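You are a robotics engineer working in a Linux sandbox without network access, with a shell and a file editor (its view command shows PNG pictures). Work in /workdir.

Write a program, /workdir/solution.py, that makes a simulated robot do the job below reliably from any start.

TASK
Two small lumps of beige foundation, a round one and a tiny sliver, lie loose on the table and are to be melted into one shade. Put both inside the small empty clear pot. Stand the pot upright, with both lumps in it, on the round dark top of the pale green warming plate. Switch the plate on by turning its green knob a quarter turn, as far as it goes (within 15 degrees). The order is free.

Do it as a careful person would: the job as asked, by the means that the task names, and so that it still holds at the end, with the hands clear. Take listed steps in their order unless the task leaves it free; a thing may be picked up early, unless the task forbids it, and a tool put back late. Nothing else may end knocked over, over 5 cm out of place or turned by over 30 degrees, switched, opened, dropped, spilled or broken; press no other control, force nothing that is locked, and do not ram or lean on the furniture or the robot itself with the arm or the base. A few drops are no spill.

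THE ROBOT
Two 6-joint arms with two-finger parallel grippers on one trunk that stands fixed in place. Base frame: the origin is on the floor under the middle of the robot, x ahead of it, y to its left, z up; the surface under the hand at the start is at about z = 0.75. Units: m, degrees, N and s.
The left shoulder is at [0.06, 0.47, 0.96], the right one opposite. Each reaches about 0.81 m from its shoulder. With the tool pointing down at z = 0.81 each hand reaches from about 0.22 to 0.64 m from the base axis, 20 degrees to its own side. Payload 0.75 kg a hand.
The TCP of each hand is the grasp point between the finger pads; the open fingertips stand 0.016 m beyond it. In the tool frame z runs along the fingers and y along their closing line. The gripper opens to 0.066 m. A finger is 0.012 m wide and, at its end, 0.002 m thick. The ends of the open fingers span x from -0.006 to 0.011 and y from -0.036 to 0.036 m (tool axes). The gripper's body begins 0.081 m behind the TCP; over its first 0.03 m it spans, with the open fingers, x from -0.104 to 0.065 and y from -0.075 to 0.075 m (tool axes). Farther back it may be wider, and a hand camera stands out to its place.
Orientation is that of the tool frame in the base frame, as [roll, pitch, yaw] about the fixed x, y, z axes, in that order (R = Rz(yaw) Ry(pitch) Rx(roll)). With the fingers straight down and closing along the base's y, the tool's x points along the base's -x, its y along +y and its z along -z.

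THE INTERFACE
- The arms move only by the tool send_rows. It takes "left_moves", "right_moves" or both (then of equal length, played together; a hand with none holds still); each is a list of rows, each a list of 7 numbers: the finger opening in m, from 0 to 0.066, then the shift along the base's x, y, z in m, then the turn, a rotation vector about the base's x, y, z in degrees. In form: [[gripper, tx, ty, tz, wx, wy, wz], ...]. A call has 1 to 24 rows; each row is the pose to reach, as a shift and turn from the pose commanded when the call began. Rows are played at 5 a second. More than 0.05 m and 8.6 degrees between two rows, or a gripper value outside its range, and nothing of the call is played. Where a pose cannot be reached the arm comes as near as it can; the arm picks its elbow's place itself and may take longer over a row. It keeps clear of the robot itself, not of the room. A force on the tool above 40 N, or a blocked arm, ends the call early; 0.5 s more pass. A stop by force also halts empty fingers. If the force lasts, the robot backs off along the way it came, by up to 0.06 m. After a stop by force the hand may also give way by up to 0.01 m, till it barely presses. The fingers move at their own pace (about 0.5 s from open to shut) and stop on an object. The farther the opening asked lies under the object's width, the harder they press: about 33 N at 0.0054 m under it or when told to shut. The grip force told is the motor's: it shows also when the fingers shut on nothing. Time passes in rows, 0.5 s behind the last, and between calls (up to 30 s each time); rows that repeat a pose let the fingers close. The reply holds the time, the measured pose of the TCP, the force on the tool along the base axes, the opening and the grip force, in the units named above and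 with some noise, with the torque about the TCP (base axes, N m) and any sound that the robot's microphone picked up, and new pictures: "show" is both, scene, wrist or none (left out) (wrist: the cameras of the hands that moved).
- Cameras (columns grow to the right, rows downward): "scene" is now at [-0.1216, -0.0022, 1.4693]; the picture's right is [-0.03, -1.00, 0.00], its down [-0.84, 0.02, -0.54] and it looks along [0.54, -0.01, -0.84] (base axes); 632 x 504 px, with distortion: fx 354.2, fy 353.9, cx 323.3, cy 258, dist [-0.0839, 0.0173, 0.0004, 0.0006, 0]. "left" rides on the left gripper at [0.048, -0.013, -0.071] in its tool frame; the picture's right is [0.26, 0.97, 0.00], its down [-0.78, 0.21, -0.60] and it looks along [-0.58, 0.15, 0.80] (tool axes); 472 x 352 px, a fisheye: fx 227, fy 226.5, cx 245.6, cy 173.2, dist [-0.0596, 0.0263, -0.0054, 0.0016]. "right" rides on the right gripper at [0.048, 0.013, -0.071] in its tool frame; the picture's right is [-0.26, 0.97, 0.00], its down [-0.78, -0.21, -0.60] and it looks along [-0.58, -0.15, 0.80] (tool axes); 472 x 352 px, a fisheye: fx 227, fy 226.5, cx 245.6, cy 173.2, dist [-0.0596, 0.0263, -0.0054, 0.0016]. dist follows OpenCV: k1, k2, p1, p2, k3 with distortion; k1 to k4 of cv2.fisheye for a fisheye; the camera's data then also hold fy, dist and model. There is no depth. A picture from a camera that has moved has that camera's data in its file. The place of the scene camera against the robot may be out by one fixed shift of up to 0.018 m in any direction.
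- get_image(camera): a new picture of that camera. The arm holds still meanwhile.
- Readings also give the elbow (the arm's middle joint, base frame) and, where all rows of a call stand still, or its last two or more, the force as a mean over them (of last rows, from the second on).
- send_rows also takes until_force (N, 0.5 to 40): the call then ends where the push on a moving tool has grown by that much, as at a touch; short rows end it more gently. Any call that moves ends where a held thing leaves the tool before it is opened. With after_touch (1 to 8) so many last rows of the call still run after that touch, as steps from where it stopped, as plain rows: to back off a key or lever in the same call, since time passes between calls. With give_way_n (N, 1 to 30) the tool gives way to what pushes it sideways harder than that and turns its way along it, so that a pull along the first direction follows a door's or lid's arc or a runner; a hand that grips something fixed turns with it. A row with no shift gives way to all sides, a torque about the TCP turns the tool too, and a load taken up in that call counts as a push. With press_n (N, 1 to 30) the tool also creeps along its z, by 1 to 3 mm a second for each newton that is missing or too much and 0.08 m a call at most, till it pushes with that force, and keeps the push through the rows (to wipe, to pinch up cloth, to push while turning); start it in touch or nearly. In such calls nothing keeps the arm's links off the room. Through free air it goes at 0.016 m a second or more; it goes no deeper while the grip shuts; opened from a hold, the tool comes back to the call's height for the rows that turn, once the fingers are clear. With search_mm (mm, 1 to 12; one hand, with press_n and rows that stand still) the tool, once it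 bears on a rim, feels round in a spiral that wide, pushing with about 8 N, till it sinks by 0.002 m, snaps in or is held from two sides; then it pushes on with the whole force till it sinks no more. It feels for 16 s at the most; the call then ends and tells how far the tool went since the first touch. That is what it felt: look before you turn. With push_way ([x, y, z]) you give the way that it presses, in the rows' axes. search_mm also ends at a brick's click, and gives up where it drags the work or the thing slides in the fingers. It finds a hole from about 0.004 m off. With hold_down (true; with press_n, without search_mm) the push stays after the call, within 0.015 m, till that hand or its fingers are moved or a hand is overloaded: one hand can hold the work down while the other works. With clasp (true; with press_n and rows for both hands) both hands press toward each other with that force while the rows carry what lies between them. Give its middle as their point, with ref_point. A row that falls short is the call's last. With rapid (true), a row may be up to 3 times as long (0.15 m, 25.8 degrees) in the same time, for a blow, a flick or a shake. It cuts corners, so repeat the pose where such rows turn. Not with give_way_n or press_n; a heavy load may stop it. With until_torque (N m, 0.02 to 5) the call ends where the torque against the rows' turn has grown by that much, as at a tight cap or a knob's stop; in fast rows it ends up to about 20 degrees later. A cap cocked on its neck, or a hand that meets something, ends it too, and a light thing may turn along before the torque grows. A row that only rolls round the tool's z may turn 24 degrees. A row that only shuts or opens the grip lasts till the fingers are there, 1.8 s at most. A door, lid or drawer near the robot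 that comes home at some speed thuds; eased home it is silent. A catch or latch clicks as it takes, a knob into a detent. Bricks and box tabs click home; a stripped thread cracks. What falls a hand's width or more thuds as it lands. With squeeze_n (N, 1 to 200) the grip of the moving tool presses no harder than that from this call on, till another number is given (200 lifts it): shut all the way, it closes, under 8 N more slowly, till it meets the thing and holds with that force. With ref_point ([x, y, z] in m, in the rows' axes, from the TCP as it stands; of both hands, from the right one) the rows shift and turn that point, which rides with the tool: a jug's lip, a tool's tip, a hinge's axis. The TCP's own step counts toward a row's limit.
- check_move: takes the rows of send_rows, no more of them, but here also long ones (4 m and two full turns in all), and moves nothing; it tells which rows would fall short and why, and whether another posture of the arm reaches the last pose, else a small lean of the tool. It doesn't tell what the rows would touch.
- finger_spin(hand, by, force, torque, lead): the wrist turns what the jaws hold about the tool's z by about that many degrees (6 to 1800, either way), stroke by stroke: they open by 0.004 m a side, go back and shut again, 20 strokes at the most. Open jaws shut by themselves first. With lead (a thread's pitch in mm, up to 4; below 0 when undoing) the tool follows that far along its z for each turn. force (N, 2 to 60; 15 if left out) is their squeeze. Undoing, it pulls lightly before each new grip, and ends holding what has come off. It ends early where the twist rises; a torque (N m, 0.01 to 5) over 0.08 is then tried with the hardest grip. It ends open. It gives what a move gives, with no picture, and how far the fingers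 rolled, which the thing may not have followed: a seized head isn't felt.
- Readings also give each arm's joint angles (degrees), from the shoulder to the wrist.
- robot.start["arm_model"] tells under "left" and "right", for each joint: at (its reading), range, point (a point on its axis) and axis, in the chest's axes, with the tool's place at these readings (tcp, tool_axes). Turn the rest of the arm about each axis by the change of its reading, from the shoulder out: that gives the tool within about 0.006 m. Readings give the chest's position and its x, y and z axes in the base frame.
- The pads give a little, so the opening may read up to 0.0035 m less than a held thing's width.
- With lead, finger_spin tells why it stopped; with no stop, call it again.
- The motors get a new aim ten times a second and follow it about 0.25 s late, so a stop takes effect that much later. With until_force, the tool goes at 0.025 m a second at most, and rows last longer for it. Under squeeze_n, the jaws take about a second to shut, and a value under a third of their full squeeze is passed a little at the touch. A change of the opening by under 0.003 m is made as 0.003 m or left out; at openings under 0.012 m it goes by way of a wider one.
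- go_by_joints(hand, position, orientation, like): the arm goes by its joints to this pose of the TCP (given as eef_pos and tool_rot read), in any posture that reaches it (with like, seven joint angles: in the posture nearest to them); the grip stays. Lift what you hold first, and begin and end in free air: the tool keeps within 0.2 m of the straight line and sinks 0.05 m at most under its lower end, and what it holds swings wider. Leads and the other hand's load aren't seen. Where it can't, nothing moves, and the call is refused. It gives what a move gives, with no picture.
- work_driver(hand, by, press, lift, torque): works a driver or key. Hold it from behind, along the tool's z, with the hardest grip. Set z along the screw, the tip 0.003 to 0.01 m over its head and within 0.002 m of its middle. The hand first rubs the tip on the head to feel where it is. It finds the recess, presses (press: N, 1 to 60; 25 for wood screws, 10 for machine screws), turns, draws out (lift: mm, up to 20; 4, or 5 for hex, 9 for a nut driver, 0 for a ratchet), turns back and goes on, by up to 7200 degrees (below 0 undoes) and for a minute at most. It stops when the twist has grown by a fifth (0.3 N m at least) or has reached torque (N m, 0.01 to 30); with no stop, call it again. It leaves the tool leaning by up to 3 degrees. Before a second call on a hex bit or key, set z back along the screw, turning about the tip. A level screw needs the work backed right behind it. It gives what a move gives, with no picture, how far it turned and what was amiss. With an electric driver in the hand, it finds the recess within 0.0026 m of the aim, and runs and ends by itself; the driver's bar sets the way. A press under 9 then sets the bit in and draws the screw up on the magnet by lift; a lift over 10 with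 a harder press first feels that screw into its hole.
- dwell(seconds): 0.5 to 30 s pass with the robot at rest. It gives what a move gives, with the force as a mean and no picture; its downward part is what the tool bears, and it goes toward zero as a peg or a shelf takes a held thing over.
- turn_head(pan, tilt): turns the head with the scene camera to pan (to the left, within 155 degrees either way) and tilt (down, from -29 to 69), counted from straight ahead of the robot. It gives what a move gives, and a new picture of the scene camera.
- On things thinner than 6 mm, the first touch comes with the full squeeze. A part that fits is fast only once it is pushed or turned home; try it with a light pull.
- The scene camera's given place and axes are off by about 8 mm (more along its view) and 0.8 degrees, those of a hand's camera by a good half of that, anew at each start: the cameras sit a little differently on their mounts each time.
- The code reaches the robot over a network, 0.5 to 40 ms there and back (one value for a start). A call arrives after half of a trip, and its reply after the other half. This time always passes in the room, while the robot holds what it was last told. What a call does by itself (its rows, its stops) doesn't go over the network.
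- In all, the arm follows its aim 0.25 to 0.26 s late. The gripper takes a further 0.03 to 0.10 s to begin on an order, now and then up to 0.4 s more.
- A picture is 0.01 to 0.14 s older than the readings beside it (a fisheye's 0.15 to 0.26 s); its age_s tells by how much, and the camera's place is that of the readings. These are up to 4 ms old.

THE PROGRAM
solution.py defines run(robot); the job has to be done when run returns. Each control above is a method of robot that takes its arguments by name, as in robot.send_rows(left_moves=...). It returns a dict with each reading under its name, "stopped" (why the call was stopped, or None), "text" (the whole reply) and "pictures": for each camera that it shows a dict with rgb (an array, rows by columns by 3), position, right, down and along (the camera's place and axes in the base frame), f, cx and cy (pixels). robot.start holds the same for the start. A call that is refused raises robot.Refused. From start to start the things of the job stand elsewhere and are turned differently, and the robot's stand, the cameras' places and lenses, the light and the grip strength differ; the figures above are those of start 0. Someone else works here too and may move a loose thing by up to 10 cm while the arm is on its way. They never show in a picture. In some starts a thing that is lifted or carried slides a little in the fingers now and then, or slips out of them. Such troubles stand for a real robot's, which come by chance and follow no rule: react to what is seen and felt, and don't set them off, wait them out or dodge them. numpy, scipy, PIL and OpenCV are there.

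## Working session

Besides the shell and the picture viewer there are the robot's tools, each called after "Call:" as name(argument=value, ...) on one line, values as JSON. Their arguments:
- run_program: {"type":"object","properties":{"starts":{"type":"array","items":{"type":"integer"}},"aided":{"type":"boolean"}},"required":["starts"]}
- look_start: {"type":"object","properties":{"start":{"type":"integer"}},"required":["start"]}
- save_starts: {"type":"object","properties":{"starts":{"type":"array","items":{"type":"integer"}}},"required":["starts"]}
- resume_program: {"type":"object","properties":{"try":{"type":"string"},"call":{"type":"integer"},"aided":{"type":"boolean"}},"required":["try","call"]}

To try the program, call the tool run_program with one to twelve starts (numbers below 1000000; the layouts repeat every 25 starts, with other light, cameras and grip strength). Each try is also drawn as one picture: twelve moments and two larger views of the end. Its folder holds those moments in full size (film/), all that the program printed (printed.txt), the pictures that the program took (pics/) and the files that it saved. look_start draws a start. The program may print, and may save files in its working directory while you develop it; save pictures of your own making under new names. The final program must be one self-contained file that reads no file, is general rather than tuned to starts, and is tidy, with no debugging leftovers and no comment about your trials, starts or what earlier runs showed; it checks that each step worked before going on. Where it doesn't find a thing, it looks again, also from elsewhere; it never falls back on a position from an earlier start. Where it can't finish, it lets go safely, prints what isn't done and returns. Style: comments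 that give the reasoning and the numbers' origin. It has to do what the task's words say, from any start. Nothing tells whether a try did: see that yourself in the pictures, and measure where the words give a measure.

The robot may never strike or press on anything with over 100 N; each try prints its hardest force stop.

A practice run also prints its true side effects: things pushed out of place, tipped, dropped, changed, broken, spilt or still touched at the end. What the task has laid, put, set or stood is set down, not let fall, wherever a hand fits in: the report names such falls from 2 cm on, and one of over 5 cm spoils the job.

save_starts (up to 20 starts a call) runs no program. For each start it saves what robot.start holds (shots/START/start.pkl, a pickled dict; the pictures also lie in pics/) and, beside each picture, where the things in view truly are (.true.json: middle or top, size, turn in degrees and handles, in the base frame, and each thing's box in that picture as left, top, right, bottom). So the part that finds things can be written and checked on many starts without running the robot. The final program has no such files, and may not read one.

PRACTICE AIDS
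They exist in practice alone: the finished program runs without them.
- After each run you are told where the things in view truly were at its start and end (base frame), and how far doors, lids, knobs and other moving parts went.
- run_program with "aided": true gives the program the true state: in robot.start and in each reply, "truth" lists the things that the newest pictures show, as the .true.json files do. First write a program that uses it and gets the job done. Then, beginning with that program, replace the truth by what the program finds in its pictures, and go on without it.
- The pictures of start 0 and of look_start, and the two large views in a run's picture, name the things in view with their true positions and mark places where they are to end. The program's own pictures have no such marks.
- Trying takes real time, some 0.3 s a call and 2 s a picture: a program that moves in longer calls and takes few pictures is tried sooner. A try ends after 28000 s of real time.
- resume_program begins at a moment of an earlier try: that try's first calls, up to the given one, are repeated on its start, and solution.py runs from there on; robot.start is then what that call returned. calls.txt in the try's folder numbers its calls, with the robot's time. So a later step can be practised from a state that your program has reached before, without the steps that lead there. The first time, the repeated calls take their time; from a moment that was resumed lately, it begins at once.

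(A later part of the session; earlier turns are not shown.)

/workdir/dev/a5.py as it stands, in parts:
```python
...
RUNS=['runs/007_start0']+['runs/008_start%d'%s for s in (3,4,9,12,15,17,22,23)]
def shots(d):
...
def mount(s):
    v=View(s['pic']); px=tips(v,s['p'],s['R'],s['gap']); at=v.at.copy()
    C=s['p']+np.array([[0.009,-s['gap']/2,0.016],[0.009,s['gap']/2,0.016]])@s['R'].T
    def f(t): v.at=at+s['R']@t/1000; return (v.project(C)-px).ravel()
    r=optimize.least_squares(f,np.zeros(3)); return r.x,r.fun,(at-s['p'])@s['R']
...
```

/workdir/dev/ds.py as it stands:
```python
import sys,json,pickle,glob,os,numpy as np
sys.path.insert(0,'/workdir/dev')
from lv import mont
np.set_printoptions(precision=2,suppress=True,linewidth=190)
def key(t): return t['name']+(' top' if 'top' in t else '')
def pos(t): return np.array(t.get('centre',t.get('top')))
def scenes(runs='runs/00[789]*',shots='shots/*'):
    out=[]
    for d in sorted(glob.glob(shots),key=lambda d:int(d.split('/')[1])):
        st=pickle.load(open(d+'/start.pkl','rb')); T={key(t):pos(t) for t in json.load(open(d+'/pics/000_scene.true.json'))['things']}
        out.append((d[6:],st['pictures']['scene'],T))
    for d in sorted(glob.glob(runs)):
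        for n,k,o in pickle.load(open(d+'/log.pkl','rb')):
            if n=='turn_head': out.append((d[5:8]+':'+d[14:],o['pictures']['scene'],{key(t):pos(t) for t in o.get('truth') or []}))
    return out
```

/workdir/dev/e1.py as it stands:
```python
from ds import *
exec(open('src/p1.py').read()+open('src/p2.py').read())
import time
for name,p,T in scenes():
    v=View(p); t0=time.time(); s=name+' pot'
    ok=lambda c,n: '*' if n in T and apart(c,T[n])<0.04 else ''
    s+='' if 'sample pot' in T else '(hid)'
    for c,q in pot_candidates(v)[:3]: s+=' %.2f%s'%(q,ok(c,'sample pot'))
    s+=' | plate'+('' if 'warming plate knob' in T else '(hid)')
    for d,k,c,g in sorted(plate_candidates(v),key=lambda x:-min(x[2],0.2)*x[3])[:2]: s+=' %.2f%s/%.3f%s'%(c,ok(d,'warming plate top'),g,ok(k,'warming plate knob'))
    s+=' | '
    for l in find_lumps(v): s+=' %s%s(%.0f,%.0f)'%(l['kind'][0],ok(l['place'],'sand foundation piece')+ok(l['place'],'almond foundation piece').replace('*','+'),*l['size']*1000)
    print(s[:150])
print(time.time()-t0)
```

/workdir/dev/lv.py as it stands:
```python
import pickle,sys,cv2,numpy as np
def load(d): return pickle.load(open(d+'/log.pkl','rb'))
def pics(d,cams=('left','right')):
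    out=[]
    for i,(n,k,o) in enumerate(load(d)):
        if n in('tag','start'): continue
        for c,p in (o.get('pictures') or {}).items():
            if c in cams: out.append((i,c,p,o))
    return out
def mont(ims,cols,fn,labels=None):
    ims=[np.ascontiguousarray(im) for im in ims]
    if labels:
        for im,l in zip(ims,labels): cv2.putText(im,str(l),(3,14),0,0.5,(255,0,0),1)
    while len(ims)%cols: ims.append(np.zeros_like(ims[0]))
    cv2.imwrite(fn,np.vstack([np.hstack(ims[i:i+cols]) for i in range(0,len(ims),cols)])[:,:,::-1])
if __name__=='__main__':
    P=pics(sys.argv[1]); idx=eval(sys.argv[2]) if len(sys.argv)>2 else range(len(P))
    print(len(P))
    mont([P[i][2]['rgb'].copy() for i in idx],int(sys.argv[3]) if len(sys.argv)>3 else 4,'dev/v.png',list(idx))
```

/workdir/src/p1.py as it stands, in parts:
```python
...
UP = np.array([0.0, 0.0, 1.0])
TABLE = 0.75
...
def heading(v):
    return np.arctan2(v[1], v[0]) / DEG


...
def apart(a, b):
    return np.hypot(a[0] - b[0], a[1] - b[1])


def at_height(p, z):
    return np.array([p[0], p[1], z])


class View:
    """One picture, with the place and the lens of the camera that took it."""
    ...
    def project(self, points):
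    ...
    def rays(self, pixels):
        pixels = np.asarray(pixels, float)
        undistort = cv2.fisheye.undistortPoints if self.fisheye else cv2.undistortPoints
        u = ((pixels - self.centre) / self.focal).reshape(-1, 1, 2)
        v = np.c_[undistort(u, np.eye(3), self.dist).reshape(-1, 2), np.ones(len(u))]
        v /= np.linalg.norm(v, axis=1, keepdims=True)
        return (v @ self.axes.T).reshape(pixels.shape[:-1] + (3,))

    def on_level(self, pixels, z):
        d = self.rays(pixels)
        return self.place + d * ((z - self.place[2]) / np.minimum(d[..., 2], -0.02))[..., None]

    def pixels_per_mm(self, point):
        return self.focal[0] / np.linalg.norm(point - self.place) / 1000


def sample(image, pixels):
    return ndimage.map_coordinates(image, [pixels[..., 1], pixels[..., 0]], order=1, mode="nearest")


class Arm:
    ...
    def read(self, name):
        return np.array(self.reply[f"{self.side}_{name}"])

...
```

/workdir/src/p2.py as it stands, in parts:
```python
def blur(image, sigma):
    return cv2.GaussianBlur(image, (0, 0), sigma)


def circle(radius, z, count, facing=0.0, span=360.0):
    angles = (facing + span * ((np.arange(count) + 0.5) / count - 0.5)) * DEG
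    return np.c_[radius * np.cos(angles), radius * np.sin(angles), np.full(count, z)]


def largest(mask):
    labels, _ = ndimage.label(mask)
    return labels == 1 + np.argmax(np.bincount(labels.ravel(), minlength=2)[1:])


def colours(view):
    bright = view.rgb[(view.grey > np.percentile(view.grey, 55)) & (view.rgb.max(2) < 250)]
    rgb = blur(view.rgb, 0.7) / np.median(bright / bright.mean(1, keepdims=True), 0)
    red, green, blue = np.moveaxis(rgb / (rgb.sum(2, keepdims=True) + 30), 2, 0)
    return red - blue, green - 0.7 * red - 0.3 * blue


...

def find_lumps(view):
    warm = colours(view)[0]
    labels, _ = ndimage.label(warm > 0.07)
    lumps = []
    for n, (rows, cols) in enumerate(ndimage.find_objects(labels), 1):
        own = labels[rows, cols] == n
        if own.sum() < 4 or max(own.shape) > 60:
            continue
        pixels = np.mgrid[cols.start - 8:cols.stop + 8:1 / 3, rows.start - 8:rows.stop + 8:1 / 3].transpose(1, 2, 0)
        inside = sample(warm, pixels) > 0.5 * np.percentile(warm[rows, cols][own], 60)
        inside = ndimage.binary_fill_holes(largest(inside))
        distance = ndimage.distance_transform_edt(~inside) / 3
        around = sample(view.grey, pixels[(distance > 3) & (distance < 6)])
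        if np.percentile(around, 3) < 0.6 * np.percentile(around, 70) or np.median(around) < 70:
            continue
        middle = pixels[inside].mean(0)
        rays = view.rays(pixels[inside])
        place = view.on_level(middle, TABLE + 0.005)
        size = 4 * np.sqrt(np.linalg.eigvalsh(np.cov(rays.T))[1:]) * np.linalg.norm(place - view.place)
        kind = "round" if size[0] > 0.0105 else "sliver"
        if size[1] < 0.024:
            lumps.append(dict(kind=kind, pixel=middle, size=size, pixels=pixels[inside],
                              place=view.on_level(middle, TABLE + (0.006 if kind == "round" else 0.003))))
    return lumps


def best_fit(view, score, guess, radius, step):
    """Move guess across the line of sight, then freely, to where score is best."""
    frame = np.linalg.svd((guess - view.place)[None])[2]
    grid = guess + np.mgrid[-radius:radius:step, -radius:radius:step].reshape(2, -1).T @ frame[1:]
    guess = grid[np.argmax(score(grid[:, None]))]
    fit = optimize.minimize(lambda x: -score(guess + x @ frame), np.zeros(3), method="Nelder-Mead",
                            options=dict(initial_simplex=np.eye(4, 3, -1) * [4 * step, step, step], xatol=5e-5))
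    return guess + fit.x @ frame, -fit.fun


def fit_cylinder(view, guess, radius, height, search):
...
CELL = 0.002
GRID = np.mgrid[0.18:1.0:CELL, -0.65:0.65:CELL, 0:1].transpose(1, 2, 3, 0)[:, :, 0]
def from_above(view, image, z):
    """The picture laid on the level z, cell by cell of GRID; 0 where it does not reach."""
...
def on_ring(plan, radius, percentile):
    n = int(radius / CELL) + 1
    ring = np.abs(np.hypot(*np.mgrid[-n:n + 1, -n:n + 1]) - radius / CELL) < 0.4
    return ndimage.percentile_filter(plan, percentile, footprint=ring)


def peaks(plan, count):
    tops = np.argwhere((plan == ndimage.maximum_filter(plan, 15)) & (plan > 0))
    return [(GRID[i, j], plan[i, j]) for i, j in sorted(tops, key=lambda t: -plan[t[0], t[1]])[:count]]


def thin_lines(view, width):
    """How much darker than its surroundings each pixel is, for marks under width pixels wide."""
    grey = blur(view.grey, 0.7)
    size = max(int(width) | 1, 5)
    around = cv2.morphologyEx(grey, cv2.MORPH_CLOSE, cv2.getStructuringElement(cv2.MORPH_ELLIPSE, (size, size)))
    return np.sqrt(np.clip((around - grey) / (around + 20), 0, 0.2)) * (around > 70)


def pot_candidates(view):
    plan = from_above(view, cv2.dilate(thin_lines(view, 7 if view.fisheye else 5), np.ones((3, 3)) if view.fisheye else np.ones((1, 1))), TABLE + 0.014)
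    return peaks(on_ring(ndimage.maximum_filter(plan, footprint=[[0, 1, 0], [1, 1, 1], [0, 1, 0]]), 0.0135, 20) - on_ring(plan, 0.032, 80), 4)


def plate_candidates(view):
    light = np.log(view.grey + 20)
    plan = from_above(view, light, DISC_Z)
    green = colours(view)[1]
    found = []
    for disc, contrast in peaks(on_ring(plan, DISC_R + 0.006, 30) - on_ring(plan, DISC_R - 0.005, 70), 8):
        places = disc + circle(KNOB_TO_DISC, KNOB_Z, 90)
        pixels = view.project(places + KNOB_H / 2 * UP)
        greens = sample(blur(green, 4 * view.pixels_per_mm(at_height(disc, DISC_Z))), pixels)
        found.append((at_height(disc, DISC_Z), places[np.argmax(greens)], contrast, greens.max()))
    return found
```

View /workdir/dev/v.png

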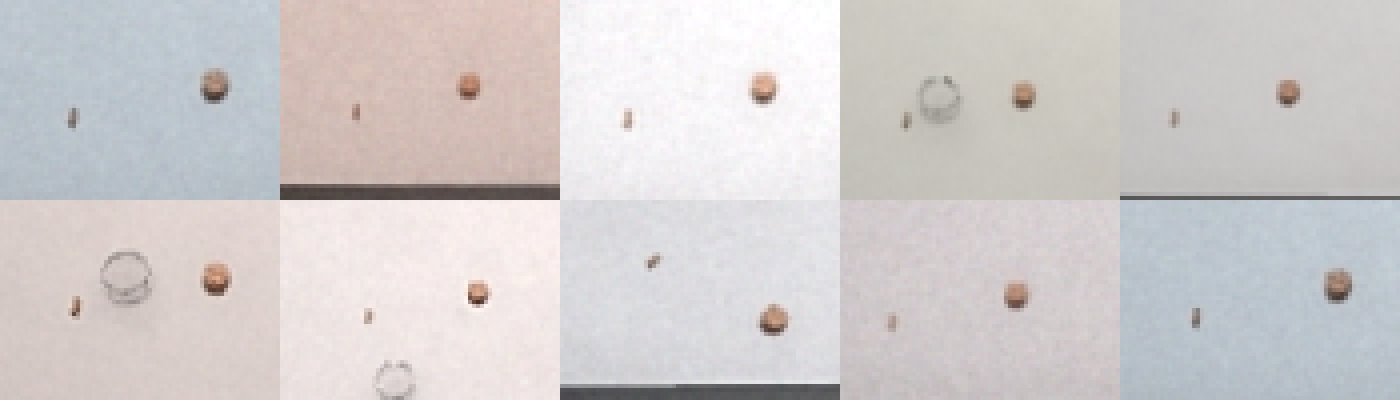

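```bash
cd /workdir && python3 - <<'E'
s=open('src/p2.py').read()
a=s.index('def find_lumps'); b=s.index('def best_fit')
s=s[:a]+'''def find_lumps(view):
    warm = colours(view)[0]
    widest, least = (61, 0.05) if view.fisheye else (21, 0.016)
    warm -= cv2.morphologyEx(blur(warm, 2), cv2.MORPH_OPEN, np.ones((widest, widest)))
    white = np.percentile(view.grey, 80)
    labels, _ = ndimage.label(warm > least)
    lumps = []
    for n, (rows, cols) in enumerate(ndimage.find_objects(labels), 1):
        own = labels[rows, cols] == n
        if own.sum() < 3 or max(own.shape) > widest:
            continue
        pixels = np.mgrid[cols.start - 8:cols.stop + 8:1 / 3, rows.start - 8:rows.stop + 8:1 / 3].transpose(1, 2, 0)
        level = np.percentile(warm[rows, cols][own], 75)
        inside = (sample(warm, pixels) > level / 2) & (sample(np.pad(own, 1) * 1.0, pixels + 1 - [cols.start, rows.start]) > 0)
        inside = ndimage.binary_fill_holes(inside)
        middle = pixels[inside].mean(0)
        place = view.on_level(middle, TABLE + 0.005)
        size = 4 * np.sqrt(np.abs(np.linalg.eigvalsh(np.cov(view.rays(pixels[inside]).T))[1:])) * np.linalg.norm(place - view.place)
        distance = ndimage.distance_transform_edt(~inside) / 3
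        around = sample(view.grey, pixels[(distance > 3) & (distance < 6)])
        ground = np.percentile(around, 70)
        clear = np.mean(around > 0.75 * ground)
        kind = "round" if size[0] > 0.0105 else "sliver"
        shade = np.percentile(sample(view.grey, pixels[inside]), 25) / ground
        if (0.003 < size[1] < (0.022 if kind == "round" else 0.015) and clear > 0.6
                and ground > 0.5 * white and shade < 0.9 and on_table(place)):
            lumps.append(dict(kind=kind, pixel=middle, size=size, pixels=pixels[inside], clear=clear, level=level, shade=shade,
                              place=view.on_level(middle, TABLE + (0.006 if kind == "round" else 0.003))))
    return lumps


def on_table(place):
    return 0.17 < place[0] < 0.85 and abs(place[1]) < 0.6


'''+s[b:]
a=s.index('def pot_candidates'); b=s.index('def plate_candidates')
s=s[:a]+'''def bare_table(view):
    """Pixels that show the plain white top: bright, without colour and without edges."""
    grey = blur(view.grey, 1.0)
    rough = cv2.morphologyEx(grey, cv2.MORPH_GRADIENT, np.ones((3, 3))) > 0.07 * grey
    return (grey > 0.55 * np.percentile(grey, 80)) & (np.abs(colours(view)[0]) < 0.04) & ~rough


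def pot_candidates(view):
    lines = from_above(view, thin_lines(view, 7 if view.fisheye else 5), TABLE + 0.014)
    bare = from_above(view, bare_table(view), TABLE + 0.007)
    light = from_above(view, view.grey, TABLE + 0.014)
    ring = on_ring(ndimage.grey_dilation(lines, footprint=ndimage.generate_binary_structure(2, 1)), 0.0135, 20)
    free = (on_ring(bare, 0.03, 45) > 0.5) & (on_ring(light, 0.008, 75) > 0.6 * on_ring(light, 0.03, 50))
    return peaks((ring - on_ring(lines, 0.022, 40)) * free, 4)


'''+s[b:]
open('src/p2.py','w').write(s)
E
sed -i "s/(%.0f,%.0f)'%/(%.0f,%.0f c%.2f)'%/; s/\*l\['size'\]\*1000)/*l['size']*1000,l['clear'])/" dev/e1.py; python3 dev/e1.py 2>&1 | grep -v Warn
```

```text
0 pot 0.24* 0.20 0.14 | plate 0.24*/0.031* 0.21/0.007 |  r(13,15 c0.78) r*(15,18 c1.00) s+(9,11 c1.00)
1 pot 0.22* 0.18 0.17 | plate 0.34/0.028 0.08/0.013 |  r(11,13 c0.71) r(13,18 c0.76) s(8,9 c0.66) r(15,18 c0.71) s(7,9 c0.78) s(6,9 c0.87) r(15,17 c1.
2 pot 0.22* 0.14 0.11 | plate 0.18*/0.032* 0.06/0.005 |  r(15,17 c0.81) r*(16,18 c1.00) s+(9,11 c1.00)
3 pot 0.25* 0.15 0.13 | plate 0.18*/0.038* 0.16/0.006 |  s(9,12 c0.70) s(6,10 c0.90) s(9,12 c0.71) s(6,15 c0.80) s(5,12 c0.81) s(10,14 c0.73) s(8,11 c
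4 pot 0.24* 0.14 0.10 | plate 0.57*/0.034* 0.44/0.002 |  s(10,12 c1.00) s(7,10 c1.00) s(5,13 c0.68) s(9,12 c1.00) s(4,10 c0.92) s(6,10 c1.00) s+(9,11 
5 pot 0.23* 0.17 0.14 | plate 0.08/0.007 0.11/0.001 |  r(18,20 c0.99) s(6,8 c0.72) s+(8,11 c1.00) r*(14,17 c1.00)
6 pot 0.22* 0.13 0.12 | plate 0.25*/0.029* 0.06/0.007 |  r(11,20 c0.86) r(16,21 c0.98) r(16,18 c0.74) r(11,12 c0.80) s(8,13 c0.72) r*(15,18 c1.00) s+(
7 pot 0.27 0.24* 0.13 | plate 0.25*/0.038* 0.21/0.005 |  r(13,22 c1.00) s(8,12 c0.89) r(14,17 c0.79) s+(9,11 c1.00) r*(15,17 c1.00)
8 pot 0.23* 0.15 0.15 | plate 0.28*/0.033* 0.34/0.004 |  s(9,10 c0.69) r(16,17 c0.73) r*(15,18 c1.00) s+(9,11 c1.00) s(10,12 c0.61)
9 pot 0.22* 0.15 0.12 | plate 0.24*/0.028* 0.22/0.011 |  r(19,22 c0.90) s(9,12 c0.65) r(17,18 c0.75) s(8,13 c0.71) s(8,14 c0.74) s(7,12 c0.89) r*(15,1
10 pot 0.23* 0.15 0.13 | plate 0.10*/0.029* 0.28/0.006 |  r(16,17 c0.80) r(12,13 c1.00) s(10,13 c1.00) r*(15,17 c1.00) s+(8,11 c1.00)
11 pot 0.22* 0.22* 0.15 | plate 0.24*/0.027* 0.06/0.031 |  r*(16,18 c1.00) s+(10,12 c1.00)
12 pot 0.23* 0.13 0.11 | plate 0.27*/0.023* 0.21/0.008 |  r(11,16 c0.70) r(11,16 c0.80) s(7,14 c0.74) s(9,15 c0.86) r(13,19 c0.70) r(13,21 c0.60) s(6,
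13 pot 0.41 0.26 0.23* | plate 0.43*/0.030* 0.02/0.027 |  s(10,14 c0.80) r*(17,19 c1.00)
14 pot 0.21* 0.19 0.15 | plate 0.26*/0.030* 0.28/0.006 |  r(20,20 c0.99) r(13,15 c0.70) r(13,15 c0.61) s(10,11 c0.71) r(13,16 c0.63) r(15,17 c0.69) s(
15 pot 0.22* 0.22* 0.16 | plate 0.22*/0.035* 0.38/0.004 |  r(15,16 c0.79) s(7,11 c0.74) r*(16,17 c1.00) s+(8,10 c1.00)
16 pot 0.26* 0.15 0.13 | plate 0.09*/0.027* 0.25/0.003 |  s(8,9 c0.66) r(17,22 c0.76) s+(9,11 c1.00) r*(15,18 c1.00)
17 pot 0.22* 0.15 0.15 | plate 0.25*/0.028* 0.03/0.006 |  s(8,10 c0.78) s(6,13 c0.71) s(6,13 c0.74) s(6,13 c0.76) r*(15,18 c1.00) s+(10,12 c1.00)
18 pot 0.23* 0.15 0.10 | plate 0.18*/0.029* 0.05/0.004 |  r(13,16 c0.77) s+(9,11 c1.00) r*(14,16 c1.00)
19 pot 0.22* 0.17 0.14 | plate 0.33*/0.042* 0.15/0.007 |  r(17,20 c0.97) r(17,19 c0.99) r(14,18 c0.69) s(8,14 c0.76) r*(15,17 c1.00) s+(8,11 c1.00)
20 pot 0.25* 0.17 0.16 | plate 0.31*/0.032* 0.16/0.035 |  s(10,13 c0.99) s(7,10 c1.00) s(7,12 c0.62) r*(15,18 c1.00) s+(10,11 c1.00)
21 pot 0.20* 0.20* 0.17 | plate 0.24*/0.032* 0.13/0.023 |  r(14,18 c0.80) s(10,13 c0.70) r(15,17 c0.78) s(10,12 c1.00) r*(15,18 c1.00)
22 pot 0.21* 0.10 0.09 | plate 0.20*/0.028* 0.08/0.002 |  r(13,17 c0.78) s(8,11 c1.00) r*(15,17 c1.00)
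23 pot 0.25 0.23* 0.14 | plate 0.20*/0.031* 0.13/0.009 |  s(5,12 c0.79) s(4,13 c0.66) r(17,19 c0.64) r(14,18 c0.85) s(7,13 c0.68) s(9,12 c0.74) s(7,10
24 pot 0.25* 0.13 0.10 | plate 0.25*/0.042* 0.10/0.004 |  s(8,12 c0.80) r(13,21 c0.67) s+(10,12 c1.00) r*(15,17 c1.00)
007:0 pot 0.26* 0.12 0.12 | plate 0.23*/0.032* 0.19/0.007 |  r(19,21 c0.95) s(9,12 c0.66) r(14,14 c0.72) r(16,17 c0.78) s(6,8 c1.00) s(6,9 c0.69) r*(1
007:0 pot 0.26* 0.18 0.17 | plate 0.22*/0.030* 0.29/0.008 |  r(20,20 c1.00) r(14,15 c0.76) r(15,17 c0.81) s(5,11 c1.00) s(5,11 c0.95) r*(15,17 c1.00) 
008:12 pot 0.21* 0.15 0.14 | plate 0.28*/0.022* 0.17/0.007 |  r(11,16 c0.61) r(11,18 c0.83) s(8,8 c0.84) s(9,15 c0.71) r*(16,18 c1.00) s+(8,11 c1.00) 
008:12 pot 0.25* 0.15 0.15 | plate 0.23*/0.020* 0.30/0.007 |  r(12,17 c0.69) r(18,20 c0.76) r(12,21 c0.68) r(14,20 c0.62) s(8,10 c0.66) r*(15,18 c1.00
008:15 pot 0.23* 0.16 0.15 | plate 0.22*/0.035* 0.19/0.004 |  r(19,21 c1.00) s(8,13 c0.72) r(15,18 c0.81) r(16,17 c0.77) s(5,11 c0.81) r*(15,17 c1.00)
008:15 pot 0.22* 0.21 0.15 | plate 0.20*/0.031* 0.27/0.003 |  r(16,16 c0.98) r(19,21 c1.00) s(8,10 c0.71) r(14,18 c0.79) s(10,11 c0.69) r(19,21 c0.61)
008:17 pot 0.23* 0.17 0.15 | plate 0.20*/0.026* 0.23/0.005 |  r(11,15 c0.76) r(17,22 c0.69) r*(16,18 c1.00) s+(9,12 c1.00)
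008:17 pot 0.25* 0.13 0.13 | plate 0.20*/0.026* 0.24/0.005 |  r(16,21 c0.76) s(9,13 c0.72) r(17,18 c0.75) s(8,11 c0.75) s(6,13 c0.76) r*(16,18 c1.00) 
008:22 pot 0.24* 0.14 0.14 | plate 0.24*/0.031* 0.23/0.006 |  r(14,18 c0.81) r(17,18 c0.75) r*(16,18 c1.00) s(10,11 c1.00)
008:22 pot 0.25* 0.13 0.13 | plate 0.25*/0.027* 0.30/0.006 |  r(16,18 c0.81) s(9,11 c0.67) r(17,17 c0.81) s(6,14 c0.70) r*(15,18 c1.00) s(9,11 c1.00)
008:23 pot 0.21 0.21* 0.17 | plate 0.18*/0.029* 0.15/0.009 |  r(13,20 c0.60) s(9,10 c0.70) r(17,19 c0.67) s(7,10 c0.66) s(7,9 c0.74) s(6,9 c0.70) s(7,
008:23 pot 0.25* 0.14 0.13 | plate 0.19*/0.028* 0.18/0.009 |  r(14,21 c0.76) s(6,8 c0.63) s(9,11 c0.71) s(6,15 c0.65) s(6,8 c0.68) s(5,11 c0.77) r(14,
008:3 pot 0.21* 0.19 0.12 | plate 0.24*/0.036* 0.06/0.010 |  s(9,11 c0.64) r(16,21 c0.75) r(16,18 c0.69) s(7,14 c0.81) r*(16,18 c1.00) s+(9,12 c1.00)
008:3 pot 0.20* 0.18 0.17 | plate 0.27*/0.034* 0.22/0.012 |  r(16,19 c0.77) r(16,18 c0.77) r(11,16 c1.00) r*(16,18 c1.00) s+(9,11 c1.00)
008:4 pot 0.27* 0.18 0.12 | plate 0.52*/0.033* 0.02/0.016 |  r(20,22 c0.99) r(18,19 c0.99) r(17,18 c1.00) s(10,10 c1.00) s(8,10 c1.00) s(9,13 c0.64) r
008:4 pot 0.26* 0.17 0.16 | plate 0.60*/0.035* 0.03/0.016 |  r(21,22 c1.00) r(15,18 c0.73) s(8,11 c1.00) s(6,11 c1.00) s+(10,12 c1.00) r*(15,17 c1.00)
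008:9 pot 0.21* 0.18 0.13 | plate 0.27*/0.031* 0.21/0.005 |  s(10,12 c0.72) r(15,18 c0.82) r(15,16 c0.73) s(9,12 c0.78) s(7,11 c0.64) r*(16,17 c1.00) 
008:9 pot 0.24* 0.16 0.14 | plate 0.27*/0.031* 0.33/0.007 |  r(15,18 c0.79) s(10,11 c0.68) r(16,17 c0.80) s(9,12 c1.00) r*(15,17 c1.00)
009:0 pot 0.24* 0.16 0.13 | plate 0.22*/0.033* 0.15/0.006 |  r(20,22 c0.95) r(14,15 c0.77) r(15,17 c0.79) s(7,12 c1.00) r*(15,17 c1.00) s+(9,10 c1.00)
009:11 pot 0.23* 0.17 0.15 | plate 0.24*/0.027* 0.14/0.012 |  r(11,18 c0.63) r(11,16 c0.81) s(9,11 c0.68) r(16,19 c0.81) r(17,18 c0.68) r*(16,18 c1.00
1.3470673561096191
```

```bash
cd /workdir && python3 - <<'E'
s=open('src/p2.py').read()
s=s.replace("(np.abs(colours(view)[0]) < 0.04)","(np.abs(colours(view)[0]) < 0.025)")
s+='''

def open_table(view):
    """For each cell of GRID, the share of bare table top within some 45 mm of it."""
    bare = from_above(view, bare_table(view), TABLE) > 0.5
    return largest(ndimage.binary_opening(bare, iterations=3))


def cell(place):
    return tuple(np.clip(np.round((place - GRID[0, 0])[:2] / CELL).astype(int), 0, np.array(GRID.shape[:2]) - 1))
'''
open('src/p2.py','w').write(s)
E
cat > dev/e1.py <<'E'
from ds import *
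exec(open('src/p1.py').read()+open('src/p2.py').read())
import time
ims=[]
for name,p,T in scenes():
    v=View(p); t0=time.time(); s=name+' pot'; B=open_table(v); O=ndimage.uniform_filter(B*1.0,45)
    if name in('008:4','008:23','008:12','13','7'): ims.append(np.dstack([from_above(v,v.rgb[...,i],TABLE)*(1-0.3*B*(i==0)) for i in range(3)]).astype(np.uint8)[::-1,::-1])
    ok=lambda c,n: '*' if n in T and apart(c,T[n])<0.04 else ''
    for c,q in sorted(pot_candidates(v),key=lambda x:-x[1]*O[cell(x[0])])[:2]: s+=' %.2f,%.1f%s'%(q,O[cell(c)],ok(c,'sample pot'))
    for kind,n in (('round','sand'),('sliver','almond')):
        s+=' | '
        for l in sorted([l for l in find_lumps(v) if l['kind']==kind],key=lambda l:-l['clear']*O[cell(l['place'])])[:2]: s+=' %.2f%s'%(l['clear']*O[cell(l['place'])],ok(l['place'],n+' foundation piece'))
    print(s[:150],end='\n' if len(s)>0 else '')
mont([cv2.resize(i,None,fx=.7,fy=.7,interpolation=cv2.INTER_AREA) for i in ims],4,'dev/v.png')
E
python3 dev/e1.py 2>&1 | grep -v Warn | paste - - 
```

```text
0 pot 0.24,0.8* 0.13,0.7 |  0.91* 0.00 |  0.97*	1 pot 0.22,0.7* 0.18,0.0 |  0.91 0.00 |  0.94 0.35
2 pot 0.22,0.9* 0.14,0.0 |  0.90* 0.09 |  0.93*	3 pot 0.25,0.7* 0.13,0.7 |  0.89* |  0.92* 0.45
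4 pot 0.24,0.8* 0.14,0.7 |  0.81* -0.00 |  0.97* 0.03	5 pot 0.23,0.7* 0.10,0.8 |  0.77* 0.08 |  0.97* 0.16
6 pot 0.22,0.8* 0.11,0.5 |  0.91* 0.33 |  0.97* 0.21	7 pot 0.24,0.8* 0.27,0.6 |  0.91* 0.14 |  0.97* 0.04
8 pot 0.23,0.8* 0.15,0.9 |  0.86* 0.07 |  0.97* 0.37	9 pot 0.22,0.8* 0.15,0.7 |  0.91* 0.10 |  0.96 0.23
10 pot 0.23,0.8* 0.11,0.7 |  0.92* 0.06 |  0.97* -0.00	11 pot 0.22,0.8* 0.22,0.8* |  0.90* |  0.97*
12 pot 0.23,0.8* 0.13,0.7 |  0.91* 0.22 |  0.96* 0.24	13 pot 0.41,0.6 0.23,0.6* |  0.90* |  0.25
14 pot 0.21,0.9* 0.10,0.5 |  0.91* 0.00 |  0.93 0.19	15 pot 0.22,0.7* 0.22,0.7* |  0.92* 0.00 |  0.97* 0.17
16 pot 0.26,0.8* 0.12,0.7 |  0.91* 0.00 |  0.97* 0.00	17 pot 0.22,0.8* 0.15,0.7 |  0.89* |  0.84* 0.21
18 pot 0.23,0.8* 0.15,0.7 |  0.92* 0.00 |  0.96*	19 pot 0.22,0.8* 0.17,0.7 |  0.91* 0.20 |  0.97* 0.40
20 pot 0.25,0.7* 0.16,0.9 |  0.91* |  0.96* 0.16	21 pot 0.20,0.8* 0.20,0.8* |  0.91* 0.00 |  0.94 0.00
22 pot 0.21,0.9* 0.09,0.7 |  0.90* 0.07 |  0.96	23 pot 0.23,0.7* 0.25,0.7 |  0.87* 0.18 |  0.77* 0.27
24 pot 0.25,0.8* 0.10,0.7 |  0.91* -0.00 |  0.96* 0.19	007:0 pot 0.26,0.8* 0.11,0.8 |  0.92* 0.18 |  0.97* 0.00
007:0 pot 0.26,0.8* 0.13,0.8 |  0.92* 0.21 |  0.97* 0.55	008:12 pot 0.21,0.8* 0.15,0.7 |  0.91* 0.43 |  0.97* 0.17
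008:12 pot 0.25,0.8* 0.14,0.5 |  0.91* 0.21 |  0.97* 0.00	008:15 pot 0.23,0.7* 0.15,0.4 |  0.92* 0.20 |  0.97* 0.21
008:15 pot 0.22,0.7* 0.21,0.3 |  0.92* 0.20 |  0.97* 0.54	008:17 pot 0.23,0.8* 0.14,0.5 |  0.89* 0.09 |  0.78*
008:17 pot 0.25,0.8* 0.12,0.3 |  0.89* 0.17 |  0.77* 0.19	008:22 pot 0.24,0.8* 0.13,0.2 |  0.91* 0.08 |  0.96
008:22 pot 0.25,0.8* 0.12,0.3 |  0.91* 0.08 |  0.96 0.14	008:23 pot 0.21,0.7* 0.17,0.7 |  0.88* 0.19 |  0.77* 0.30
008:23 pot 0.25,0.8* 0.12,0.7 |  0.87* 0.23 |  0.78* 0.31	008:3 pot 0.21,0.8* 0.12,0.7 |  0.90* 0.13 |  0.92* 0.00
008:3 pot 0.20,0.8* 0.12,0.7 |  0.90* 0.09 |  0.92*	008:4 pot 0.27,0.8* 0.11,0.8 |  0.78* 0.05 |  0.96* 0.12
008:4 pot 0.26,0.8* 0.13,0.7 |  0.78* 0.20 |  0.97* 0.00	008:9 pot 0.21,0.8* 0.18,0.4 |  0.91* 0.16 |  0.97 0.17
008:9 pot 0.24,0.8* 0.16,0.3 |  0.91* 0.18 |  0.96 0.00	009:0 pot 0.24,0.8* 0.16,0.7 |  0.91* 0.19 |  0.97* 0.00
009:11 pot 0.23,0.8* 0.15,0.7 |  0.90* 0.19 |  0.97* 0.00	
```

View /workdir/dev/v.png

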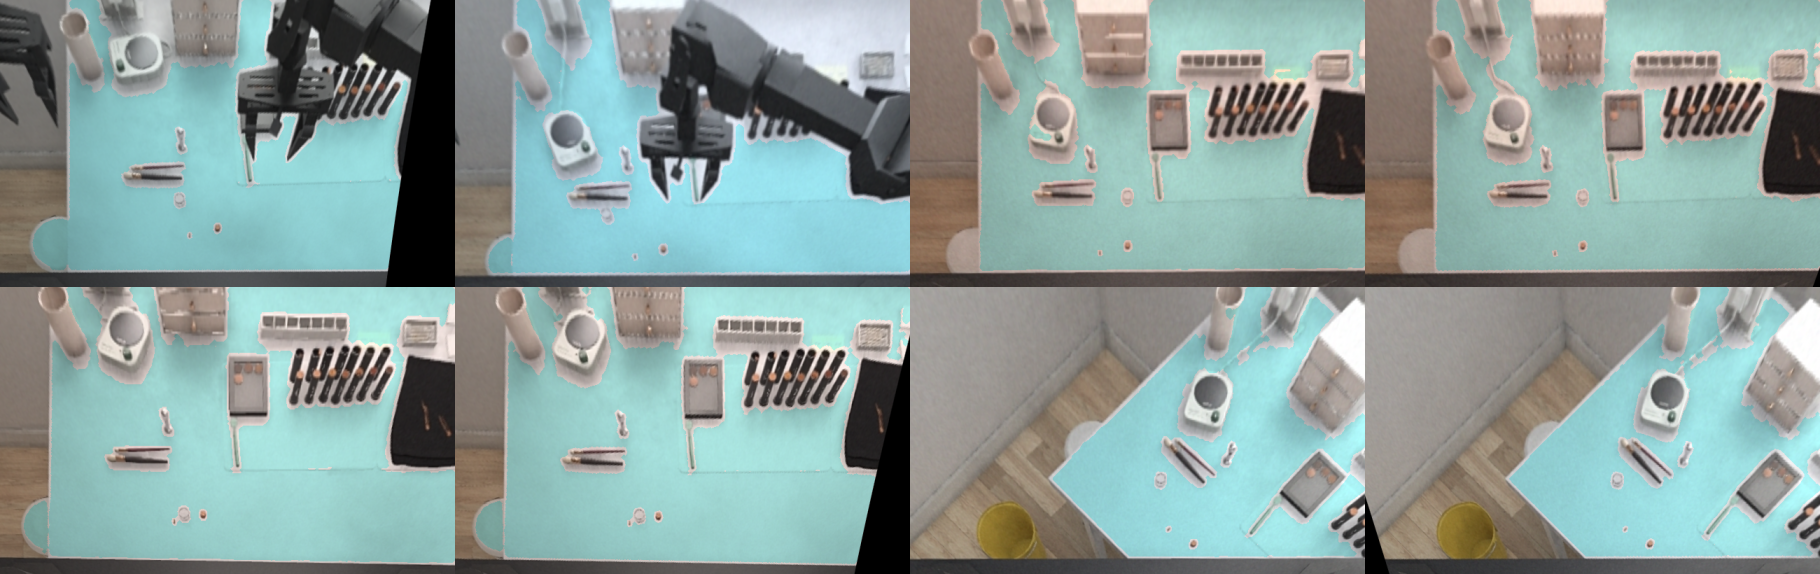

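```bash
cd /workdir && cat >> src/p2.py <<'E'


def pot_model(view, foot):
    to_camera = view.place - foot
    near, slant = heading(to_camera), np.hypot(*to_camera[:2]) / np.linalg.norm(to_camera)
    parts = [(circle(0.013, 0.0155, 40), 1.0), (circle(0.0132, 0.013, 40), 0.6),
             (circle(0.0145, 0.0005, 20, near, 140), 2.5 * slant ** 2),
             (circle(0.020, 0.018, 20, near + 180, 200), -1.0), (circle(0.020, -0.002, 20, near, 200), -1.0)]
    weights = np.concatenate([np.full(len(points), weight) for points, weight in parts])
    return np.vstack([points for points, _ in parts]), weights / weights[weights > 0].sum()


def fit_pot(view, guess, search):
    scale = view.pixels_per_mm(guess)
    lines = blur(thin_lines(view, 5 * scale), 0.5 * scale)
    for radius in (search, 0.002):
        model, weights = pot_model(view, guess)
        guess, quality = best_fit(view, lambda foot: sample(lines, view.project(foot + model)) @ weights,
                                  guess, radius, 0.001)
    return guess, quality
E
cat > dev/v6.py <<'E'
import sys; sys.path.insert(0,'/workdir/dev')
import a5; from a5 import RUNS,shots,mount,mont
exec(open('src/p1.py').read()+open('src/p2.py').read())
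ims=[]
for d in RUNS:
    if '12' in d: continue
    S=shots(d); t=mount(S[0])[0]/1000; out=[]
    for i in (6,7,9):
        if i>=len(S)-3: continue
        s=S[i]; v=View(s['pic']); v.place=v.place+s['R']@t; c0=at_height(s['T']['sample pot'],.75)
        c,q=fit_pot(v,c0,0.025)
        fq=max(fit_pot(v,at_height(s['T'][n],.75),0.02)[1] for n in ('metal tamper','small lip brush','sand foundation piece') if n in s['T'] and apart(s['T'][n],c0)>0.06)
        rg=lambda a,b: 100*(np.linalg.norm(a-v.place)/np.linalg.norm(b-v.place)-1)
        out.append('%.2f (%.2f) rng %.1f cand %s|'%(q,fq,rg(c,c0),['%.2f/%.0f'%(w,apart(p,c0)*1000) for p,w in pot_candidates(v)[:2]]))
        px=v.project(c+.008*UP); w=227*0.024/np.linalg.norm(c-v.place); M=np.array([[2*w/220,0,px[0]-w],[0,2*w/220,px[1]-w]])
        im=cv2.warpAffine(s['pic']['rgb'],M,(220,220),flags=cv2.INTER_CUBIC|cv2.WARP_INVERSE_MAP)
        for p in v.project(c+pot_model(v,c)[0])[:100:2]: cv2.circle(im,tuple(np.round((p-M[:,2])/M[0,0]).astype(int)),1,(255,0,0),-1)
        ims.append(im[::-1,::-1])
    print(d[-7:],*out)
mont(ims,8,'dev/v.png')
E
python3 dev/v6.py
```

```text
_start0 0.24 (0.25) rng 2.6 cand ['0.22/4', '0.12/500']| 0.28 (0.37) rng 2.3 cand ['0.30/2', '0.20/548']| 0.30 (0.24) rng 6.6 cand ['0.23/249', '0.21/8']|
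_start3 0.30 (0.31) rng 3.4 cand ['0.27/4', '0.10/107']| 0.31 (0.31) rng 3.9 cand ['0.38/2', '0.10/547']|
_start4 0.31 (0.26) rng 3.6 cand ['0.32/8', '0.12/607']| 0.31 (0.10) rng 3.5 cand ['0.31/6', '0.06/207']| 0.31 (0.41) rng 5.3 cand ['0.17/11', '0.10/249']|
_start9 0.29 (0.16) rng 3.1 cand ['0.32/1', '0.13/205']| 0.31 (0.16) rng 5.2 cand ['0.30/3', '0.18/206']| 0.27 (0.20) rng 2.8 cand ['0.23/295', '0.21/278']|
start15 0.26 (0.08) rng 2.0 cand ['0.20/122', '0.20/8']| 0.28 (0.10) rng 1.9 cand ['0.29/6', '0.18/452']| 0.26 (0.22) rng 8.0 cand ['0.19/216', '0.18/173']|
start17 0.27 (0.16) rng 2.4 cand ['0.29/4', '0.26/416']| 0.30 (0.15) rng 1.7 cand ['0.30/3', '0.25/396']| 0.27 (0.22) rng 5.1 cand ['0.31/165', '0.27/153']|
start22 0.29 (0.31) rng 0.4 cand ['0.30/6', '0.19/215']| 0.30 (0.16) rng 0.3 cand ['0.33/3', '0.20/212']| 0.29 (0.24) rng 5.0 cand ['0.24/11', '0.23/230']|
start23 0.27 (0.11) rng 0.9 cand ['0.26/12', '0.15/262']| 0.25 (0.18) rng 0.2 cand ['0.25/9', '0.12/191']| 0.29 (0.36) rng 2.1 cand ['0.27/11', '0.24/221']|
```

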